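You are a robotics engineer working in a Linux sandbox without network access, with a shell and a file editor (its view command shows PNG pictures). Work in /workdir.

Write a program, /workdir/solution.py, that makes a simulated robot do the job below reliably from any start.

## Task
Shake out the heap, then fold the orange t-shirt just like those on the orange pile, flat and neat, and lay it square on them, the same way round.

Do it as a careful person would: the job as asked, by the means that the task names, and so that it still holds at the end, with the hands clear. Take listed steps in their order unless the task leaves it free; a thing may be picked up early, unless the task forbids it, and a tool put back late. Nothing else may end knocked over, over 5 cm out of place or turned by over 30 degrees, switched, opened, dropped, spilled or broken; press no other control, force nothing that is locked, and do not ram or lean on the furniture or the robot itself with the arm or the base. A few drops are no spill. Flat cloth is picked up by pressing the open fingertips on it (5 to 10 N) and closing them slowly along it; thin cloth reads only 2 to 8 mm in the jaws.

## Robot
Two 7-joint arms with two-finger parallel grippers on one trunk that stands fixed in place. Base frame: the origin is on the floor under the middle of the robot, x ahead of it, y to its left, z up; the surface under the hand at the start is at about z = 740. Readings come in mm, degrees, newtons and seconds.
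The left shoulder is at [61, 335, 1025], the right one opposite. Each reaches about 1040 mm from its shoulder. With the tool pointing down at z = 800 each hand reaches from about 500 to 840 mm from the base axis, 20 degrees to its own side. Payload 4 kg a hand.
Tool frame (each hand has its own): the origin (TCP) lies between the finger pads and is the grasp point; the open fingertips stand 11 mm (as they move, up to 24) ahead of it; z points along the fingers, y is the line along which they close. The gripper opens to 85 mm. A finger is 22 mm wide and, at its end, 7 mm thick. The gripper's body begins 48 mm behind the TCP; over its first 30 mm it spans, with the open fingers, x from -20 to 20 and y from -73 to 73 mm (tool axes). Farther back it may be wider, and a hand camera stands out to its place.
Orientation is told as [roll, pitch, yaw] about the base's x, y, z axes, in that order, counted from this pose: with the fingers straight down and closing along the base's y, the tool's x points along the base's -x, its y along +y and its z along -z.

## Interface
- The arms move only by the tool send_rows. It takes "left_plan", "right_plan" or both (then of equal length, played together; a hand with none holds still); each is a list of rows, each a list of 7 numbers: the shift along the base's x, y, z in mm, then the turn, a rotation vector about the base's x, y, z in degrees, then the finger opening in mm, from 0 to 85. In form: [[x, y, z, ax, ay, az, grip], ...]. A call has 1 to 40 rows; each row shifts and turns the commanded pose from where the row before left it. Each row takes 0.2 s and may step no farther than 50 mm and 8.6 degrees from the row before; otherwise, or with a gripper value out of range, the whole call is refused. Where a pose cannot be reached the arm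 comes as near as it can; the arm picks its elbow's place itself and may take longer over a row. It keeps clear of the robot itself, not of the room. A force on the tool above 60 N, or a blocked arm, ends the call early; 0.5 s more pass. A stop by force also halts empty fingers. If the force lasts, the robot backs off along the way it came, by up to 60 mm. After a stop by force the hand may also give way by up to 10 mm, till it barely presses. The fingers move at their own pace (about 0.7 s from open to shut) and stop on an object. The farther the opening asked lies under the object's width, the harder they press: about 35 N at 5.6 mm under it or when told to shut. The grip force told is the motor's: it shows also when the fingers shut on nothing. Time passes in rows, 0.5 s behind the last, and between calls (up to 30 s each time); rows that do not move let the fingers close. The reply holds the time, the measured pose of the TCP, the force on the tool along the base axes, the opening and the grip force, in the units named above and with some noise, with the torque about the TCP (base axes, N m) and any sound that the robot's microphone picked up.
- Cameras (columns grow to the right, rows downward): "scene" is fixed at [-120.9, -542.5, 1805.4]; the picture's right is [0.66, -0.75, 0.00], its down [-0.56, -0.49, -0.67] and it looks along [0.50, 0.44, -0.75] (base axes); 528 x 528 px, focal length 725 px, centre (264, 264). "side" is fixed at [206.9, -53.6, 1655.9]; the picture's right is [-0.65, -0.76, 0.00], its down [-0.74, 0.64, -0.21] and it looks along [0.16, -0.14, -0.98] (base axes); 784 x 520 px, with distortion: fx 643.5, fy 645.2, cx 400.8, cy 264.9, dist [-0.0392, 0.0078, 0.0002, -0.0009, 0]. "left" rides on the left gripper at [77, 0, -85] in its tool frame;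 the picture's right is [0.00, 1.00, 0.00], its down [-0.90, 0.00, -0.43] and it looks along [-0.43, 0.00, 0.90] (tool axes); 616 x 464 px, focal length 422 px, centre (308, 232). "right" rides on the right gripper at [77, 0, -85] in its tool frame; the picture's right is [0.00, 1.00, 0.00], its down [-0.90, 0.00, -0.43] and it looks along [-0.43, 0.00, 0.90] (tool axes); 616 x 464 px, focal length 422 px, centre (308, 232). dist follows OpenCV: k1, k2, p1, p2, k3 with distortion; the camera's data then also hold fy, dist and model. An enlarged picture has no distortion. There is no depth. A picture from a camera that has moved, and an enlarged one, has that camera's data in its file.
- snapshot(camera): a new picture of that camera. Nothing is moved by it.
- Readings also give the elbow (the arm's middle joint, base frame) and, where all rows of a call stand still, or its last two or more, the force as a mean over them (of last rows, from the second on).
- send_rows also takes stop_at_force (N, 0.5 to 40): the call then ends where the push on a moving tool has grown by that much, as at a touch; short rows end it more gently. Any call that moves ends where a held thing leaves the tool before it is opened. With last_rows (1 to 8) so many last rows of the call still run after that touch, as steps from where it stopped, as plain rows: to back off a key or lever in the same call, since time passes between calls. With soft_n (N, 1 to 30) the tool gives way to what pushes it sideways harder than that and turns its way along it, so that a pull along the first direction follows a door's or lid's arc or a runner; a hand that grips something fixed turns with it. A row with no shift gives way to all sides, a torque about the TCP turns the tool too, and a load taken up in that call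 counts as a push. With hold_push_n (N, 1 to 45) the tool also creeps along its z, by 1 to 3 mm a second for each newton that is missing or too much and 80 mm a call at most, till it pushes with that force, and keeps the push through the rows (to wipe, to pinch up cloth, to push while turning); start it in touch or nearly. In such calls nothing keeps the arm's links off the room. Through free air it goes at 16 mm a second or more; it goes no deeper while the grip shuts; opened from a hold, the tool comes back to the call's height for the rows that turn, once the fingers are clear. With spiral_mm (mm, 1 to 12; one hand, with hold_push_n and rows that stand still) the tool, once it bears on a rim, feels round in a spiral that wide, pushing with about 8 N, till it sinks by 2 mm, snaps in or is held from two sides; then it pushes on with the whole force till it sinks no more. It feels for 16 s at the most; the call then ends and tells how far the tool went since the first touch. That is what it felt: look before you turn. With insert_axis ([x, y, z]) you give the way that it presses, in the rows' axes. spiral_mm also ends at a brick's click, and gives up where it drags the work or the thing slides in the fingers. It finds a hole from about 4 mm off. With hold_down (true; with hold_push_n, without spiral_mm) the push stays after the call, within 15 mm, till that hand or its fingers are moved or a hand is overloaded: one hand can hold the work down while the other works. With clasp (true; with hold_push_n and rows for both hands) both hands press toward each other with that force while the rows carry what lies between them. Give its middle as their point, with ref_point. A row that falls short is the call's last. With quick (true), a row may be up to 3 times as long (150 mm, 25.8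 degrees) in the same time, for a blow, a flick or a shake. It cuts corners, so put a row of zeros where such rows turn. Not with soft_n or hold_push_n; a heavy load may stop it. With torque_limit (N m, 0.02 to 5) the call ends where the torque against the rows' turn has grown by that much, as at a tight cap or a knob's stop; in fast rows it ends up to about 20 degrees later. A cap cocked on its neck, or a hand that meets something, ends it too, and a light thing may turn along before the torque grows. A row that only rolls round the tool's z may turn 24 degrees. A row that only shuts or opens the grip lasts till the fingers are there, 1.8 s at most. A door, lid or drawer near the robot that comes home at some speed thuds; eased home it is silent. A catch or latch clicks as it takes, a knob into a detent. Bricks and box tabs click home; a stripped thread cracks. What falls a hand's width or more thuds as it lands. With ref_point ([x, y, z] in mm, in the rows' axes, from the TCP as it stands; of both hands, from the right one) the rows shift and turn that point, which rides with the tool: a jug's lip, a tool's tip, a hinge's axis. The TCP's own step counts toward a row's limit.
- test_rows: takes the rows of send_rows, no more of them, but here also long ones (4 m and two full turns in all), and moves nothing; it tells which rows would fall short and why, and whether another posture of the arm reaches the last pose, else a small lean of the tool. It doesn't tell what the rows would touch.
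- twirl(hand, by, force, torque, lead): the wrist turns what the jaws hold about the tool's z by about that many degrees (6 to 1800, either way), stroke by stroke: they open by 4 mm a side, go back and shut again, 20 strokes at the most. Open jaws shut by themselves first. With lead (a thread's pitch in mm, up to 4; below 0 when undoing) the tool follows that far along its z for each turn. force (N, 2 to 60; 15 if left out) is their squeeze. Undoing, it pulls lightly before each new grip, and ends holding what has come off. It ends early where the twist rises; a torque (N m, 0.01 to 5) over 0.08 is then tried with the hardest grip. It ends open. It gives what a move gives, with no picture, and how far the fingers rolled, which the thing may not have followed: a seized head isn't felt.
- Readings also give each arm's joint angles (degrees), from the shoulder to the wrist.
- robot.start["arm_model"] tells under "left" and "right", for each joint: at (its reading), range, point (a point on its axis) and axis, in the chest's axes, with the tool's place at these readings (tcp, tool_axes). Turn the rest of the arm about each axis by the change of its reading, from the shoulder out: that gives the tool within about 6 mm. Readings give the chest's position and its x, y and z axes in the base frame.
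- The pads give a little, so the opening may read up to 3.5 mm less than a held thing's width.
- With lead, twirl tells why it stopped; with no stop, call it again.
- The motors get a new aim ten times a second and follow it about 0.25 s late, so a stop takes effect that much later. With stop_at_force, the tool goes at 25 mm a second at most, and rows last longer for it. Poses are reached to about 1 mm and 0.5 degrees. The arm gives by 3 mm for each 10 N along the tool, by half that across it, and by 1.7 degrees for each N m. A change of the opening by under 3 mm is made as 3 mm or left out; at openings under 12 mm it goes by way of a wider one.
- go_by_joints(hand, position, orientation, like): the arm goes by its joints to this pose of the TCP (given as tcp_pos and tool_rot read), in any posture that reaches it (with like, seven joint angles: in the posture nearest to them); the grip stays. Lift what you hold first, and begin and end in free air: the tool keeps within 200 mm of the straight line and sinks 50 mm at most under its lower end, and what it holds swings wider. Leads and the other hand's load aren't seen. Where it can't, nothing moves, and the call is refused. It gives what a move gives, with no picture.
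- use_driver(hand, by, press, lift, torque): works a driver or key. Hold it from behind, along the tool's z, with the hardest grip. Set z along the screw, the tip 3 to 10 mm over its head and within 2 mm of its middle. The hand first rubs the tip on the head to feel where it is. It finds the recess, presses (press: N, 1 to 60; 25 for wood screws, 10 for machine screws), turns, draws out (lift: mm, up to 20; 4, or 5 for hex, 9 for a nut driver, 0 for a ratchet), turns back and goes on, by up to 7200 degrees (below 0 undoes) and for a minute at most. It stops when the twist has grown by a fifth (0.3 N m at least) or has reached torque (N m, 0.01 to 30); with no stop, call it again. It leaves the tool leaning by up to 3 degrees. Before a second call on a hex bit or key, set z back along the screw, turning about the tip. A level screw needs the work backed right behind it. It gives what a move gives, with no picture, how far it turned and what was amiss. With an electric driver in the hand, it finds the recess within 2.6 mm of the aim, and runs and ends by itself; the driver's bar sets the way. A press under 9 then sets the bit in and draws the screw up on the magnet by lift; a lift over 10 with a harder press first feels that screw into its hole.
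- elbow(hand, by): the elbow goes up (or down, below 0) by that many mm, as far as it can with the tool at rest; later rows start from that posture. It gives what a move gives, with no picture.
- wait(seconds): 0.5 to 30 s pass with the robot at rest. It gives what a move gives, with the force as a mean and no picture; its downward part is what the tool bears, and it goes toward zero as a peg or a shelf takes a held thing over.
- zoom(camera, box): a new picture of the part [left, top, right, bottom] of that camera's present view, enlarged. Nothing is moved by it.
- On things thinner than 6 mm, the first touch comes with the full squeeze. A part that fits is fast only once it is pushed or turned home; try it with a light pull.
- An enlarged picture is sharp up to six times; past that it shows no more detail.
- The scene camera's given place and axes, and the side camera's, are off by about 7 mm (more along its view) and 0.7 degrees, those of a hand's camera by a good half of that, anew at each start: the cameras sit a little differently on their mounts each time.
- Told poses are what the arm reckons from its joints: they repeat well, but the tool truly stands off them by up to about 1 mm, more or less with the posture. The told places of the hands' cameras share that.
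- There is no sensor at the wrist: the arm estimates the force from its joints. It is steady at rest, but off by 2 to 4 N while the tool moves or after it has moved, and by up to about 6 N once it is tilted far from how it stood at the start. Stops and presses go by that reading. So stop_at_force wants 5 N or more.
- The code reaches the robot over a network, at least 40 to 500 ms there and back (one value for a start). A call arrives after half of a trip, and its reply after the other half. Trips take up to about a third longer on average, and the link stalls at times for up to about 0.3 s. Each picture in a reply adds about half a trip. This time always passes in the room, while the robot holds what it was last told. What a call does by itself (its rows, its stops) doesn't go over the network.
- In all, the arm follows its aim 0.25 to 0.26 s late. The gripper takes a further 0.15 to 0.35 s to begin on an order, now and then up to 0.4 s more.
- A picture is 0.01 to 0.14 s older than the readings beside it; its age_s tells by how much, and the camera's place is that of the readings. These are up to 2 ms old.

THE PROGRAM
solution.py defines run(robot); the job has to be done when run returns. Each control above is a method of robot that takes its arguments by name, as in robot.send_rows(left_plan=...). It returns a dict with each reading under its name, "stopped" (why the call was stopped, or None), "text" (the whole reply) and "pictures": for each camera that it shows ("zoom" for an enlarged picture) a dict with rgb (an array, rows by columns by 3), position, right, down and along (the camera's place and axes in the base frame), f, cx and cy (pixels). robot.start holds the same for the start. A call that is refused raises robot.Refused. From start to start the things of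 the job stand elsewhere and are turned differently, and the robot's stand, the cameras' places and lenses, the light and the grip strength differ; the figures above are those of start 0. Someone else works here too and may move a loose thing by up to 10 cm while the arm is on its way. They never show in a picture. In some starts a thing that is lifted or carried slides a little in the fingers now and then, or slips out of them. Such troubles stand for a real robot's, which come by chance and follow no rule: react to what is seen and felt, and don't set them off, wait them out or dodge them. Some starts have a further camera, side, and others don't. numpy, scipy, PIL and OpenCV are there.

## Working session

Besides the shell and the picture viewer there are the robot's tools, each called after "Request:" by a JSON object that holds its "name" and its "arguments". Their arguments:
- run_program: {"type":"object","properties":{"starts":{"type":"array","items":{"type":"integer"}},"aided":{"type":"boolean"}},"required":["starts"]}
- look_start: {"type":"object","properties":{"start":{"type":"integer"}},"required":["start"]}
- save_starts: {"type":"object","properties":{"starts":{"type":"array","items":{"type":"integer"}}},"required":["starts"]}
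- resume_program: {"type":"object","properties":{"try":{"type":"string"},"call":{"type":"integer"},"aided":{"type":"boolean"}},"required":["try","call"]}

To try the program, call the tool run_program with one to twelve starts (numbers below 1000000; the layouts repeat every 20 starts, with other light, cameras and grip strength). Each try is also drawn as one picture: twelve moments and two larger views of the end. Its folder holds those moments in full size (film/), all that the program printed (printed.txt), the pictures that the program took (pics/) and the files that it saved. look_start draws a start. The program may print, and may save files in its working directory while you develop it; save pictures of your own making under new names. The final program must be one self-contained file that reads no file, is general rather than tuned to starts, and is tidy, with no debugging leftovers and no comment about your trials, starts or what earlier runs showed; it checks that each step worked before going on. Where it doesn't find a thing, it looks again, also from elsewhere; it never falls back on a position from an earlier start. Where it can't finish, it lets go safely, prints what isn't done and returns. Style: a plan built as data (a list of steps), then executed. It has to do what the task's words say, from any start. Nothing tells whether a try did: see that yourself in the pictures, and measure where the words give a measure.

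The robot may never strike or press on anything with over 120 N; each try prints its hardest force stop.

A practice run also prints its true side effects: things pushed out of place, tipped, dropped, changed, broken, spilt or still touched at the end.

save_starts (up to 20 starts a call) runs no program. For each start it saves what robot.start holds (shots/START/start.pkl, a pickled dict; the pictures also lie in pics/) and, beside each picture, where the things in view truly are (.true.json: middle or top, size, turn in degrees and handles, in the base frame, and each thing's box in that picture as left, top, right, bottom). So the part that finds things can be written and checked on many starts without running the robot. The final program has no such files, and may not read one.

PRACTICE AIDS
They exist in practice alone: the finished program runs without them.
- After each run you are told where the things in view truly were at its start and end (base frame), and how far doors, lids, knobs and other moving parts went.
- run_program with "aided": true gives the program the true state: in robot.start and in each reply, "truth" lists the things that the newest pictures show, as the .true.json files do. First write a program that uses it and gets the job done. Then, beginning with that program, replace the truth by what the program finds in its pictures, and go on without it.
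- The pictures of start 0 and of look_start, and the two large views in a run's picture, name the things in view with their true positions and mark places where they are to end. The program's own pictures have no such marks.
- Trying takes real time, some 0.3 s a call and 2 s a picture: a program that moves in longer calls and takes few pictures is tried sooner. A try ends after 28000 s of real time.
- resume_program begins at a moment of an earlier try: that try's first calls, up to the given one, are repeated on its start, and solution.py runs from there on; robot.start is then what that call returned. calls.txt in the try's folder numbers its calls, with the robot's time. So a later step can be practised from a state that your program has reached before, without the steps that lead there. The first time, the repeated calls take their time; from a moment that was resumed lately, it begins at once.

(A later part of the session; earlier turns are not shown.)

View /workdir/dev/o.jpg

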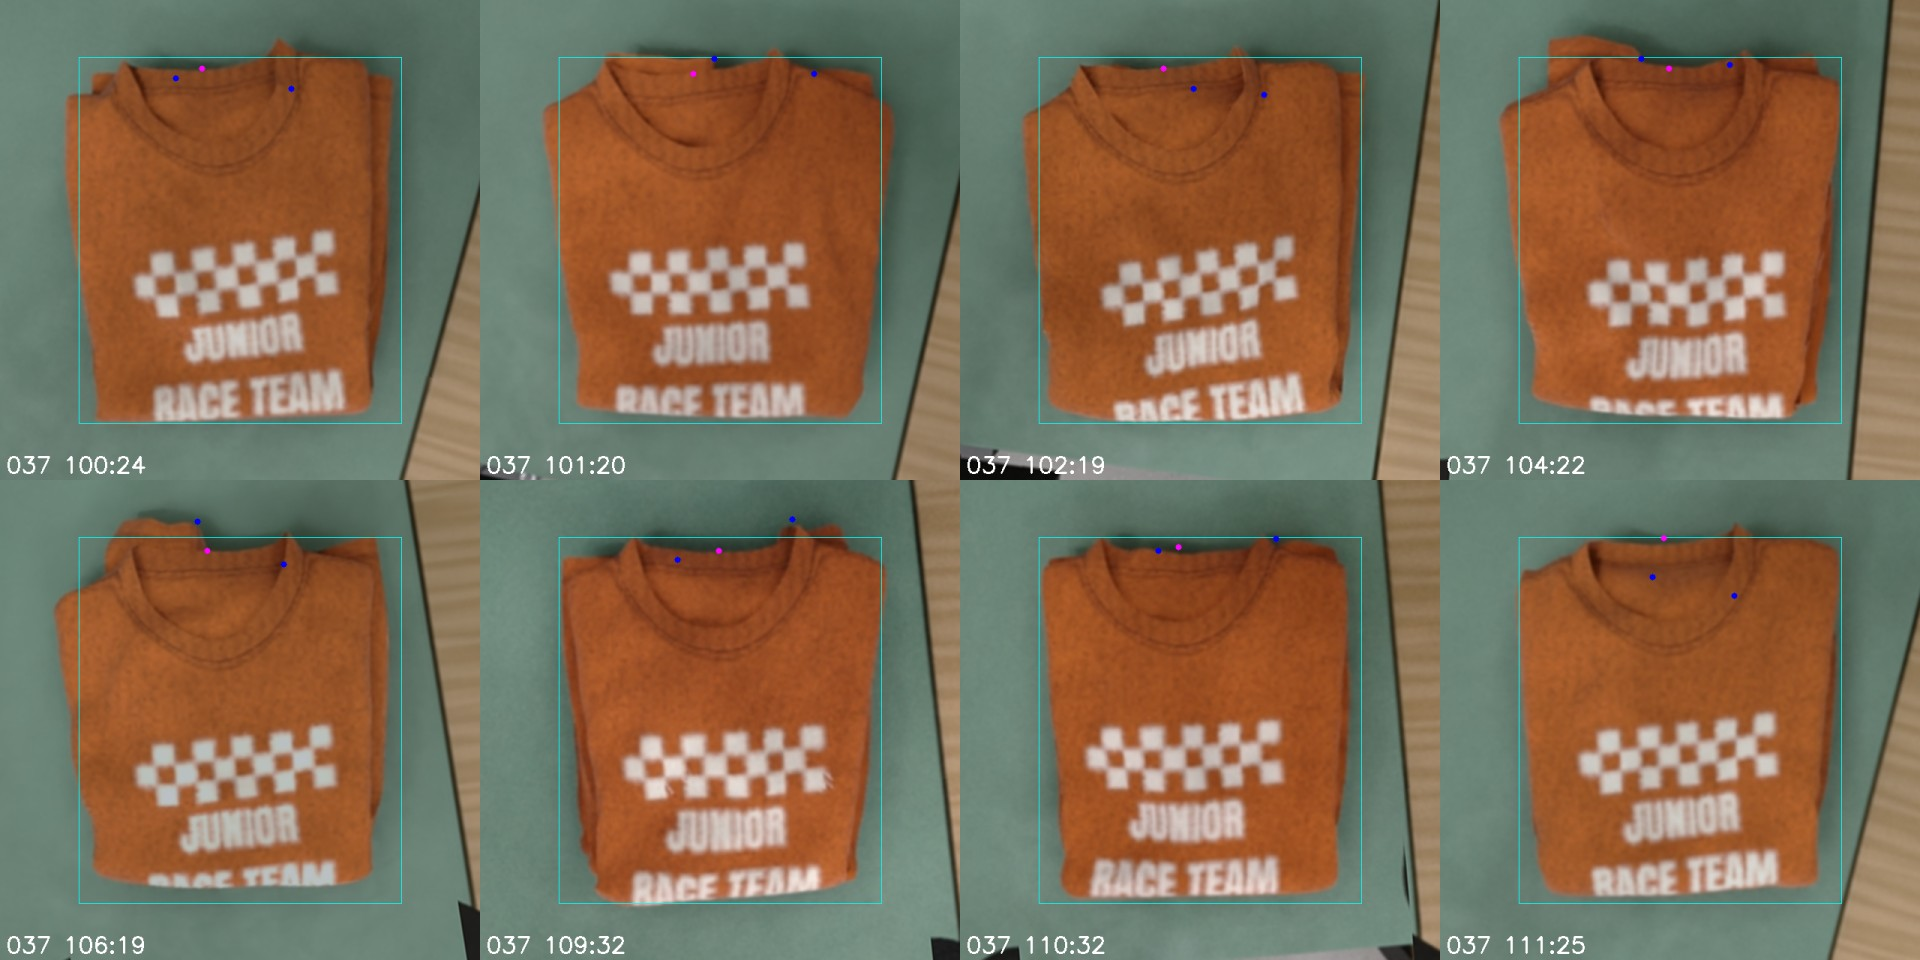

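```bash
cd /workdir; wc -l dev/src/*.py; cat dev/x.py; cat dev/src/a_head.py dev/src/b_vision.py
```

```text
   60 dev/src/a_head.py
  105 dev/src/b_vision.py
  186 dev/src/c_pattern.py
  237 dev/src/d_arms.py
  585 dev/src/e_job.py
 1173 total
REAL_LIMIT=3600
"""Shake out a heaped t-shirt, fold it like those on the pile, and lay it on them.

Lengths are in mm and angles in degrees, in the robot's base frame.
"""
from collections import Counter, namedtuple

import cv2
import numpy as np
from scipy.spatial.transform import Rotation

TABLE_Z = 740.0
HANDS = ("left", "right")
SIDE = {"left": 1, "right": -1}


class Setback(Exception):
    """A step did not work; the plan goes on from that step's fallback."""


# ---------------------------------------------------------------- geometry

def unit(v):
    v = np.asarray(v, float)
    return v / max(np.linalg.norm(v), 1e-9)


def heading(v):
    return float(np.degrees(np.arctan2(v[1], v[0])))


def toward(angle):
    return np.array([np.cos(np.radians(angle)), np.sin(np.radians(angle))])


def left_of(v):
    return np.array([-v[1], v[0]])


def turning(angle):
    return np.column_stack([toward(angle), toward(angle + 90)])


def wrap(angle):
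    return (angle + 180) % 360 - 180


def gap(a, b):
    return float(np.linalg.norm(np.asarray(a, float) - b))


class Frame(namedtuple("Frame", "origin axis")):
    """A place on the table: u counts to the right of the axis, v along it."""

    def world(self, u, v):
        return self.origin - left_of(self.axis) * u + self.axis * v

    def local(self, points):
        offset = np.asarray(points, float) - self.origin
        return -offset @ left_of(self.axis), offset @ self.axis


# ---------------------------------------------------------------- pictures

MAT_COLOUR = np.array([104, 130, 117], np.float32)
MAP_CORNER = np.array([150.0, -900.0])      # top views have one cell per mm
MAP_X, MAP_Y = np.meshgrid(MAP_CORNER[0] + np.arange(730.0),
                           MAP_CORNER[1] + np.arange(1350.0), indexing="ij")


def balanced(rgb):
    """The picture without grain and colour cast; the table's mat is the greenest thing in it."""
    smooth = cv2.GaussianBlur(rgb.astype(np.float32), (0, 0), 0.7)
    pixels = cv2.blur(smooth, (5, 5))[::4, ::4].reshape(-1, 3) + 1
    pixels = pixels[pixels[:, 1] >= np.percentile(pixels[:, 1], 30)]
    redness = pixels[:, 0] / pixels[:, 1]
    return smooth * MAT_COLOUR / np.median(pixels[redness <= np.percentile(redness, 40)], axis=0)


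def top_view(picture, z):
    """The picture as a map of the level plane at height z; black where unseen."""
    offset = np.dstack([MAP_X, MAP_Y, np.full(MAP_X.shape, z)]) - picture["position"]
    depth = np.maximum(offset @ picture["along"], 1.0)
    col = offset @ picture["right"] / depth * picture["f"] + picture["cx"] - 0.5
    row = offset @ picture["down"] / depth * picture["f"] + picture["cy"] - 0.5
    return cv2.remap(balanced(picture["rgb"]), col.astype(np.float32), row.astype(np.float32), cv2.INTER_LINEAR)


def disc(size):
    return cv2.getStructuringElement(cv2.MORPH_ELLIPSE, (size, size))


def morph(mask, operation, size):
    return cv2.morphologyEx(mask.astype(np.uint8), operation, disc(size)) > 0


def contours_of(mask):
    return cv2.findContours(mask.astype(np.uint8), cv2.RETR_EXTERNAL, cv2.CHAIN_APPROX_NONE)[0]


def cloth_in(view):
    """Masks of the orange cloth with its print, and of the print alone."""
    red, green, blue = np.moveaxis(view + 3, 2, 0)
    orange = morph((red > 1.45 * green) & (red > 2.0 * blue), cv2.MORPH_OPEN, 3)
    if not orange.any():
        return orange, orange
    closed, spanned = morph(orange, cv2.MORPH_CLOSE, 31), np.zeros(orange.shape, np.uint8)
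    for contour in contours_of(closed):
        cv2.fillConvexPoly(spanned, cv2.convexHull(contour), 1)
    cloth_red, cloth_blue = np.median(red[orange]), np.median(blue[orange])
    pale = (spanned > 0) & (red > 0.9 * green) & (red > 0.7 * cloth_red) & (blue > 2.2 * cloth_blue)
    white = morph(pale & (blue > 0.85 * cloth_red) & (red > 0.97 * green), cv2.MORPH_OPEN, 3)
    pale &= closed | morph(white, cv2.MORPH_DILATE, 13)
    return morph(orange | pale, cv2.MORPH_CLOSE, 7), morph(pale, cv2.MORPH_OPEN, 3)


def signed_distance(mask):
    inside = mask.astype(np.uint8)
    return (cv2.distanceTransform(1 - inside, cv2.DIST_L2, 5)
            - cv2.distanceTransform(inside, cv2.DIST_L2, 5))


def look_up(field, corner, a, b):
    rows = np.clip(np.rint(a - corner[0]), 0, field.shape[0] - 1).astype(int)
    cols = np.clip(np.rint(b - corner[1]), 0, field.shape[1] - 1).astype(int)
    return field[rows, cols]


class Patch:
    """One connected piece of cloth in a top view."""

    def __init__(self, contour, printed):
        self.mask = cv2.fillPoly(np.zeros(printed.shape, np.uint8), [contour], 1) > 0
        self.outline = contour[:, 0, ::-1] + MAP_CORNER
        self.points = np.argwhere(self.mask) + MAP_CORNER
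        self.printed = np.argwhere(self.mask & printed) + MAP_CORNER
        self.area = len(self.points)
        self.centre = self.points.mean(axis=0)
        self.distance = signed_distance(self.mask)
        self.hull = cv2.convexHull(self.outline.astype(np.float32))[:, 0].astype(float)

    def outside(self, x, y):
        """How far points lie outside the patch; below zero inside."""
        return look_up(self.distance, MAP_CORNER, x, y)

    def nearest_edge(self, point):
        return self.outline[np.argmin(np.linalg.norm(self.outline - point, axis=1))]

    def inward(self, point, radius=35):
        """The direction that leads from a point of the outline into the cloth."""
        near = self.points[np.linalg.norm(self.points - point, axis=1) < radius]
        return unit(near.mean(axis=0) - point)

    def corners(self, tolerance):
        return cv2.approxPolyDP(self.hull.astype(np.float32), tolerance, True)[:, 0].astype(float)

    def bluntness(self, point, radius=70):
        """The share of a disc round a point that the cloth covers: a quarter at a square corner."""
        return (np.linalg.norm(self.points - point, axis=1) < radius).sum() / (np.pi * radius ** 2)


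def patches(cloth, printed, least=2500):
    """The pieces of cloth in a mask, largest first."""
    large = [c for c in contours_of(cloth) if cv2.contourArea(c) >= least]
    return [Patch(c, printed) for c in sorted(large, key=cv2.contourArea, reverse=True)]
```

```bash
cd /workdir; cat dev/src/c_pattern.py dev/src/d_arms.py
```

```text
# ---------------------------------------------------------------- the shirt's pattern

# Half of a flat t-shirt: u from the middle line, v from the hem.
HEM_CORNER = (175, 0)
ARMPIT = (175, 292)
CUFF_LOW = (207, 280)
CUFF_TOP = (275, 362)
SHOULDER = (149, 435)
COLLAR_TIP = (52, 474)
NAPE = (25, 455)
CHEST = (0, 328)


def pattern_fields():
    half = np.array([HEM_CORNER, ARMPIT, CUFF_LOW, CUFF_TOP, SHOULDER, COLLAR_TIP, NAPE], float)
    ring = np.vstack([half, half[::-1] * [-1, 1], half[:1]])
    along = np.r_[0, np.cumsum(np.linalg.norm(np.diff(ring, axis=0), axis=1))]
    steps = np.linspace(0, along[-1], 90, endpoint=False)
    edge = np.column_stack([np.interp(steps, along, ring[:, k]) for k in (0, 1)])
    corner = np.array([-400.0, -120.0])
    mask = cv2.fillPoly(np.zeros((800, 720), np.uint8), [(ring - corner)[:, ::-1].astype(np.int32)], 1)
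    return edge, corner, signed_distance(mask)


PATTERN_EDGE, PATTERN_CORNER, PATTERN_DISTANCE = pattern_fields()
PATTERN_MIDDLE = 260.0


class Drapes:
    """Guesses of how the shirt lies: flat but for one straight fold.

    A row holds the place of the pattern's middle, the heading of its collar,
    the fold line (the heading of its normal and its offset from that place),
    and the per cent by which the cloth is drawn out along it and gathered across it.
    """

    def __init__(self, rows):
        self.x, self.y, turn, normal, self.offset, drawn, gathered = np.atleast_2d(rows).T[:, :, None]
        self.ax, self.ay = np.cos(np.radians(turn)), np.sin(np.radians(turn))
        self.nx, self.ny = np.cos(np.radians(normal)), np.sin(np.radians(normal))
        self.long, self.short = 1 + drawn / 100, 1 - gathered / 100

    def beyond(self, x, y):
        return (x - self.x) * self.nx + (y - self.y) * self.ny - self.offset

    def scaled(self, x, y, along, across):
        slide = ((y - self.y) * self.nx - (x - self.x) * self.ny) * (along - 1)
        rise = self.beyond(x, y) * (across - 1)
        return x - slide * self.ny + rise * self.nx, y + slide * self.nx + rise * self.ny

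    def spread(self, u, v):
        v = v - PATTERN_MIDDLE
        return self.scaled(self.x + u * self.ay + v * self.ax, self.y - u * self.ax + v * self.ay,
                           self.long, self.short)

    def folded(self, u, v):
        x, y = self.spread(u, v)
        over = 2 * np.maximum(self.beyond(x, y), 0)
        return x - over * self.nx, y - over * self.ny

    def off_pattern(self, x, y, mirror=1):
        x, y = self.scaled(x, y, 1 / self.long, mirror / self.short)
        dx, dy = x - self.x, y - self.y
        return look_up(PATTERN_DISTANCE, PATTERN_CORNER, dx * self.ay - dy * self.ax,
                       dx * self.ax + dy * self.ay + PATTERN_MIDDLE)

    def misfit(self, patch, cap):
        """Mean distance between the guessed outline and the one that is seen."""
        x, y = patch.outline[::max(len(patch.outline) // 130, 1)].T
        miss = np.maximum(self.beyond(x, y), np.minimum(self.off_pattern(x, y), self.off_pattern(x, y, -1)))
        spill = np.maximum(patch.outside(*self.folded(*PATTERN_EDGE.T)), 0)
        return np.minimum(np.abs(miss), cap).mean(axis=1) + np.minimum(spill, cap).mean(axis=1)


def refine(rows, cost_of, scale, rounds=30, brood=30):
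    """Improve each guess by a random search with shrinking steps."""
    random = np.random.default_rng(0)
    for size in np.geomspace(1, 0.06, rounds):
        steps = random.normal(size=(len(rows), brood, 7)) * scale * size
        steps[:, 0] = 0
        tried = rows[:, None] + steps
        tried[..., 5:] = np.clip(tried[..., 5:], [-6, 0], [2, 14])
        cost = cost_of(Drapes(tried.reshape(-1, 7))).reshape(len(rows), brood)
        rows = tried[np.arange(len(rows)), cost.argmin(axis=1)]
    return rows, cost.min(axis=1)


def first_guesses(patch):
    """Each long side of the hull as the fold, with the pattern at every turn."""
    corners = patch.corners(8)
    rows = [[*patch.centre, 0, 0, 0, 0, 0]]
    for a, b in zip(corners, np.roll(corners, -1, axis=0)):
        if gap(a, b) < 120:
            continue
        along = unit(b - a)
        normal = left_of(along) * np.sign((a - patch.centre) @ left_of(along))
        seen_along, seen_across = patch.hull @ along, patch.hull @ normal
        for turn in range(0, 360, 5):
            edge = np.vstack(Drapes([0, 0, turn, 0, 0, 0, 0]).spread(*PATTERN_EDGE.T)).T
            slide = (seen_along.min() + seen_along.max() - (edge @ along).min() - (edge @ along).max()) / 2
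            rise = seen_across.min() - (edge @ normal).min()
            rows.append([*(along * slide + normal * rise), turn, heading(normal), seen_across.max() - rise, 0, 0])
    return np.array(rows)


class Lie:
    """The best guess of how a patch of cloth lies, and its mean error."""

    def __init__(self, patch):
        self.patch = patch
        rows = first_guesses(patch)
        rows = rows[np.argsort(Drapes(rows).misfit(patch, 40))[:40]]
        rows, cost = refine(rows, lambda drapes: drapes.misfit(patch, 25), [12, 12, 4, 3, 12, 2, 3], 36, 36)
        self.drape, self.error = Drapes(rows[cost.argmin()]), float(cost.min())

    def place(self, u, v):
        return np.ravel(self.drape.folded(u, v))

    def is_bare(self, u, v):
        """Whether a point of the pattern shows at the outline with no other layer there."""
        clearance = self.drape.off_pattern(*self.drape.spread(u, v), -1)[0, 0]
        return clearance > 12 and abs(self.patch.outside(*self.place(u, v))) < 35

    def shoulders_free(self):
        return self.error < 10.5 and all(self.is_bare(side * 135, 432) for side in (1, -1))


def flat_frame(patch):
    """The frame of an unfolded shirt, from the middle of its hem, and the mean error; sleeves may droop."""
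    def frame_of(row):
        return Frame(row[:2] - toward(row[2]) * PATTERN_MIDDLE, toward(row[2]))

    rows = np.array([[*patch.centre, turn, 0, 5000, 0, 0] for turn in range(0, 360, 10)], float)
    rows = rows[np.argsort(Drapes(rows).misfit(patch, 40))[:6]]
    rows, cost = refine(rows, lambda drapes: drapes.misfit(patch, 40), [12, 12, 4, 0, 0, 0, 0], 15)
    rough = rows[cost.argmin()]
    u, v = frame_of(rough).local(patch.outline)
    body = patch.outline[(np.abs(u) < 130) | (v < 250)][::5]
    rows, cost = refine(np.tile(rough, (6, 1)),
                        lambda drapes: np.minimum(np.abs(drapes.off_pattern(*body.T)), 15).mean(axis=1),
                        [10, 10, 3, 0, 0, 0, 0])
    shape = Profile(patch, frame_of(rows[cost.argmin()]))
    hem = np.nanmedian([shape.end(-1, u) for u in range(-110, 111, 22)])
    middle = np.median([shape.side(1, v) - shape.side(-1, v) for v in range(30, 200, 10)]) / 2
    origin = shape.frame.world(middle, hem)
    return Frame(origin, unit(shape.frame.world(shape.collar(24), NAPE[1]) - origin)), float(cost.min())


class Profile:
    """A patch measured in a frame."""

    def __init__(self, patch, frame):
        self.patch, self.frame = patch, frame
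        self.u, self.v = frame.local(patch.outline)

    def side(self, side, v, band=6):
        """How far the cloth reaches from the axis to one side, at v."""
        near = np.abs(self.v - v) <= band
        return float((side * self.u[near]).max()) if near.any() else 0.0

    def end(self, end, u, band=6):
        """The v of the far (1) or near (-1) end of the cloth, at u."""
        near = np.abs(self.u - u) <= band
        return end * float((end * self.v[near]).max()) if near.any() else np.nan

    def collar(self, leeway=40):
        """The u midway between the two tips of the collar, where they show at the far end."""
        def peak(u):
            return self.end(1, u, 3) - (self.end(1, u - 20, 3) + self.end(1, u + 20, 3)) / 2

        places = np.arange(-leeway, leeway + 1, 2)
        fit = [peak(u - COLLAR_TIP[0]) + peak(u + COLLAR_TIP[0]) - abs(u) / 20 for u in places]
        return float(places[np.argmax(np.nan_to_num(fit, nan=-99))])

    def along_outline(self, start, length, side):
        """Walk a length along the outline from a point, away from the axis; the point reached and its inward normal."""
        ring = self.patch.outline[::4]
        first = int(np.argmin(np.linalg.norm(ring - start, axis=1)))
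        ring = np.roll(ring, -first, axis=0)
        if side * self.frame.local(ring[8])[0] < side * self.frame.local(ring[-8])[0]:
            ring = np.roll(ring[::-1], 1, axis=0)
        walked = np.cumsum(np.linalg.norm(np.diff(ring, axis=0), axis=1))
        point = ring[np.searchsorted(walked, length) + 1]
        return point, self.patch.inward(point, 25)


# ---------------------------------------------------------------- the arms

DOWN = np.diag([-1.0, 1.0, -1.0])
TIP = 22.0                  # shut fingertips stand this far ahead of the TCP
WRIST_TO_TIP, UPPER_ARM, FOREARM = 332.0, 421.0, 314.0
WALL_X, SHELF_X, SHELF_Z = 850.0, 575.0, 1415.0
HAND_BULK = [(120, 105, 70), (230, 60, 45), (332, 70, 65)]      # behind the tips: distance, width, height
HOME_YAW = 110.0
HOME_JOINTS = [-25, 15, 0, 100, 0, 65, 100]
LOOK_Z = {"left": 1270.0, "right": 1100.0}      # the left hand watches the shirt, the right one the pile

# Where fingertips are to be, how the hand is turned about the vertical,
# and how far it leans aside to make room for the other arm.
Spot = namedtuple("Spot", "point z yaw aside", defaults=(0.0,))
# A pinch ends at point. With a sweep direction, one finger stands still there
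# and the other comes in from that side; without, both close in evenly.
Pinch = namedtuple("Pinch", "point yaw sweep", defaults=(np.zeros(2),))


def orientation(roll, pitch, yaw):
    return Rotation.from_euler("xyz", [roll, pitch, yaw], degrees=True).as_matrix() @ DOWN


def shoulder_of(hand):
    return np.array([60.0, SIDE[hand] * 335.0, 1025.0])


def lean_for(hand, tip):
    """The least outward lean that suits reach and wrist, and keeps off the wall and its shelf."""
    offset = tip - shoulder_of(hand)
    radius = np.hypot(*offset[:2])
    lean = np.radians(np.arange(-30.0, 86.0))
    out = radius - WRIST_TO_TIP * np.sin(lean)
    up = offset[2] + WRIST_TO_TIP * np.cos(lean)
    span = np.hypot(out, up)
    at_wrist = np.clip((span ** 2 + FOREARM ** 2 - UPPER_ARM ** 2) / (2 * span * FOREARM), -1, 1)
    bend = np.degrees(np.arctan2(up, out) - np.arccos(at_wrist) - lean) + 90
    trouble = np.maximum(span - 712, 0) + np.maximum(260 - span, 0) + 5 * np.maximum(bend - 108, 0)
    for behind, width, height in HAND_BULK:
        front = tip[0] - behind * np.sin(lean) * offset[0] / radius + width
        top = tip[2] + behind * np.cos(lean) + height
        bracket = SHELF_Z - 0.58 * np.maximum(front - SHELF_X - 50, 0)
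        trouble += np.maximum(np.maximum(np.minimum(front - SHELF_X + 15, top - bracket + 15), front - WALL_X + 5), 0)
    return lean[np.argmin(trouble + 1e-3 * np.abs(lean))]


def pose_for(hand, spot):
    """TCP and tool axes that put the fingertips at a spot."""
    tip = np.array([*spot.point, spot.z], float)
    outward = unit([*(tip - shoulder_of(hand))[:2], 0])
    tilt = (Rotation.from_rotvec(np.cross(outward, [0, 0, 1]) * lean_for(hand, tip))
            * Rotation.from_rotvec(-SIDE[hand] * outward * spot.aside, degrees=True))
    axes = tilt.as_matrix() @ orientation(0, 0, spot.yaw)
    return tip - TIP * axes[:, 2], axes


def yaw_closing_along(hand, direction, liked=HOME_YAW + 10):
    """Of the two yaws that close the fingers along a direction, the one nearer to the liked one."""
    yaw = heading(direction) - 90
    return yaw + 180 * round((SIDE[hand] * liked - yaw) / 180)


class Arms:
    def __init__(self, robot):
        self.robot = robot
        self.now = robot.start
        self.grip = {h: 85.0 if self.opening(h) > 20 else 0.0 for h in HANDS}
        self.sight_error = {h: np.zeros(2) for h in HANDS}      # how far each camera misplaces what lies below it

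    def position(self, hand):
        return np.array(self.now[hand + "_tcp_pos"], float)

    def axes(self, hand):
        return orientation(*self.now[hand + "_tool_rot"])

    def opening(self, hand):
        return self.now[hand + "_grip_width"]

    def holds(self, hand):
        return self.grip[hand] == 0 and self.opening(hand) > 0.8

    def spot(self, hand):
        axes = self.axes(hand)
        tip = self.position(hand) + TIP * axes[:, 2]
        x, y, z, w = Rotation.from_matrix(axes @ DOWN).as_quat()
        yaw = SIDE[hand] * 150 + wrap(np.degrees(2 * np.arctan2(z, w)) - SIDE[hand] * 150)
        return Spot(tip[:2], tip[2], yaw)

    def send(self, plans, **options):
        self.now = self.robot.send_rows(**{h + "_plan": rows for h, rows in plans.items()}, **options)
        if self.now["stopped"] and "stop_at_force" not in options:
            raise Setback(self.now["stopped"].split(";")[0])

    def move(self, poses, step=45.0, **options):
        """Go through a list of {hand: (TCP, axes)}; the hands keep pace with each other."""
        at = {h: (self.position(h), self.axes(h)) for h in poses[0]}
        plans = {h: [] for h in at}
        for goal in poses:
            legs = {h: np.r_[goal[h][0] - at[h][0],
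                             Rotation.from_matrix(goal[h][1] @ at[h][1].T).as_rotvec(degrees=True)] for h in at}
            count = int(np.ceil(max(max(np.linalg.norm(d[:3]) / step, np.linalg.norm(d[3:]) / 8, 0.1)
                                    for d in legs.values())))
            for h, leg in legs.items():
                plans[h] += [[*map(float, leg / count), self.grip[h]]] * count
            at = goal
        for first in range(0, len(next(iter(plans.values()))), 40):
            self.send({h: rows[first:first + 40] for h, rows in plans.items()}, **options)
        return max(gap(self.position(h), at[h][0]) for h in at)

    def travel(self, way, step=45.0, within=25.0):
        """Take the fingertips through a list of {hand: Spot}, leaning as the arms need."""
        at = {h: self.spot(h) for h in way[0]}
        poses = []
        for goal in way:
            legs = {h: (np.r_[at[h].point, at[h][1:]], np.r_[goal[h].point, goal[h][1:]]) for h in at}
            count = int(np.ceil(max(max(gap(a[:3], b[:3]) / (2.95 * step), abs(a[3] - b[3]) / 31, 0.1)
                                    for a, b in legs.values())))
            for share in np.arange(1, count + 1) / count:
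                between = {h: a + (b - a) * share for h, (a, b) in legs.items()}
                poses.append({h: pose_for(h, Spot(p[:2], *p[2:])) for h, p in between.items()})
            at = goal
        if self.move(poses, step) > within:
            raise Setback("a hand fell short of its aim")

    def raised(self, hands, by):
        return {h: self.spot(h)._replace(z=self.spot(h).z + by) for h in hands}

    def set_grip(self, hands, width):
        self.grip.update({h: float(width) for h in hands})
        self.send({h: [[0, 0, 0, 0, 0, 0, float(width)]] for h in hands})

    @staticmethod
    def home_spot(hand):
        return Spot(np.array([400.0, SIDE[hand] * 500.0]), 1000.0, SIDE[hand] * HOME_YAW)

    def unwind(self, hand):
        """Go home by the joints if the arm has drifted into an awkward posture."""
        bends = np.array(self.now[hand + "_joint angles"]) - HOME_JOINTS
        position, axes = pose_for(hand, self.home_spot(hand))
        if np.abs(bends).max() < 45 and gap(self.position(hand), position) < 20:
            return
        turn = Rotation.from_matrix(axes @ DOWN).as_euler("xyz", degrees=True)
        try:
            self.now = self.robot.go_by_joints(hand=hand, position=position.tolist(),
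                                               orientation=turn.tolist(), like=HOME_JOINTS)
        except self.robot.Refused:
            pass

    def go_home(self, hands=HANDS):
        self.grip.update({h: 85.0 for h in hands})
        above = {h: self.spot(h)._replace(z=max(self.spot(h).z, 900)) for h in hands}
        self.travel([above, {h: self.home_spot(h) for h in hands}], within=np.inf)
        for hand in hands:
            self.unwind(hand)

    def sink(self, hands, by):
        """Go straight down until the fingertips touch."""
        self.move([{h: (self.position(h) - [0, 0, by], self.axes(h)) for h in hands}], 5, stop_at_force=6)

    def close_on(self, pinches, width, push, floor, approach):
        """Come down by a list of (shift to the own side, height, lean), press, and shut the fingers along the cloth."""
        self.grip.update({h: width for h in pinches})
        run_up = {h: p.sweep * (width / 2 - 2) for h, p in pinches.items()}
        self.travel([{h: Spot(p.point + run_up[h] + [0, SIDE[h] * shift], floor + height, p.yaw, aside)
                      for h, p in pinches.items()} for shift, height, aside in approach + [(0, 26, 0)]], within=8)
        self.sink(pinches, 37)
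        plans = {}
        for hand in pinches:
            low_finger = round(abs(self.axes(hand)[2, 1]) * width / 2)
            follow = -np.r_[run_up[hand], low_finger] / 3
            plans[hand] = ([[0, 0, 0, 0, 0, 0, width]] * 7
                           + [[*map(float, follow), 0, 0, 0, width * left / 3] for left in (2, 1, 0)]
                           + [[0] * 7] * 3)
        self.grip.update({h: 0.0 for h in pinches})
        self.send(plans, hold_push_n=push)

    def pinch(self, pinches, width=32.0, push=7.0, floor=TABLE_Z, aside=0.0):
        """Pinch up cloth; a hand that gets none tries again, a little to either side."""
        self.close_on(pinches, width, push, floor, [(40, 150, aside), (16, 70, 0.4 * aside)])
        for nudge in (7, -7):
            empty = {h: p._replace(point=p.point + nudge * toward(p.yaw + 90))
                     for h, p in pinches.items() if not self.holds(h)}
            if empty:
                self.travel([self.raised(empty, 35)])
                self.close_on(empty, width, 10.0, floor, [(0, 50, 0)])
        if not all(self.holds(h) for h in pinches):
            self.let_go(pinches)
            raise Setback("the fingers shut on nothing")

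    def let_go(self, hands, width=30.0, stroke=(0, 0)):
        """Open and draw back; with a level stroke, the fingers brush the pinched edge down as they open."""
        self.set_grip(hands, 16 if np.any(stroke) else width)
        self.grip.update({h: float(width) for h in hands})
        self.move([{h: (self.position(h) - back * self.axes(h)[:, 2] + [*stroke, lift], self.axes(h))
                    for h in hands} for back, lift in ((0, 4), (45, 10), (45, 80))], 15)

    def check_hold(self, hands):
        if not all(self.holds(h) for h in hands):
            raise Setback("the shirt slipped out of the fingers")

    def shake(self, hands, across, times=2):
        """Quick strokes up and down, then to and fro along a level direction."""
        bob, sway = np.array([0, 0, 110.0]), np.r_[across, 0] * 70
        strokes = [-bob, bob] * times + [sway, -2 * sway, 2 * sway, -sway] + [0 * bob] * 3
        self.send({h: [[*map(float, s), 0, 0, 0, 0] for s in strokes] for h in hands}, quick=True)
        self.check_hold(hands)

    def span(self):
        return gap(self.spot("left").point, self.spot("right").point)

    def pull_taut(self, longest):
        """Part the hands step by step until the cloth between them begins to pull."""
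        apart = unit(self.position("left") - self.position("right"))
        pulls = []
        while self.span() < longest:
            self.send({h: [[*map(float, apart * SIDE[h] * 6), 0, 0, 0, 0]] for h in HANDS})
            self.check_hold(HANDS)
            pulls.append(np.subtract(self.now["right_force"], self.now["left_force"]) @ apart / 2)
            slack = np.clip(np.median(pulls[:3]), -1.0, 0.8)
            if pulls[-1] > slack + 2.8 or (len(pulls) > 1 and np.mean(pulls[-2:]) > slack + 1.7):
                break
        return self.span()

    def look_down(self, hand, point, yaw=180):
        """Pictures from straight above a point, with the fingers open and shut so that they hide nothing."""
        goal = np.r_[point + 34 * toward(yaw), LOOK_Z[hand]]
        self.grip[hand] = 85.0
        start = self.spot(hand)
        self.travel([{hand: Spot((start.point + goal[:2]) / 2, max(start.z, goal[2] - 120), SIDE[hand] * 150)}],
                    within=np.inf)
        self.move([{hand: (goal, orientation(0, 25, yaw))}])
        pictures = [self.robot.snapshot(camera=hand)["pictures"][hand]]
        self.set_grip([hand], 0)
        pictures.append(self.robot.snapshot(camera=hand)["pictures"][hand])
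        error = np.r_[turning(yaw - 180) @ self.sight_error[hand], 0]
        return [{**p, "position": p["position"] - error} for p in pictures]
```

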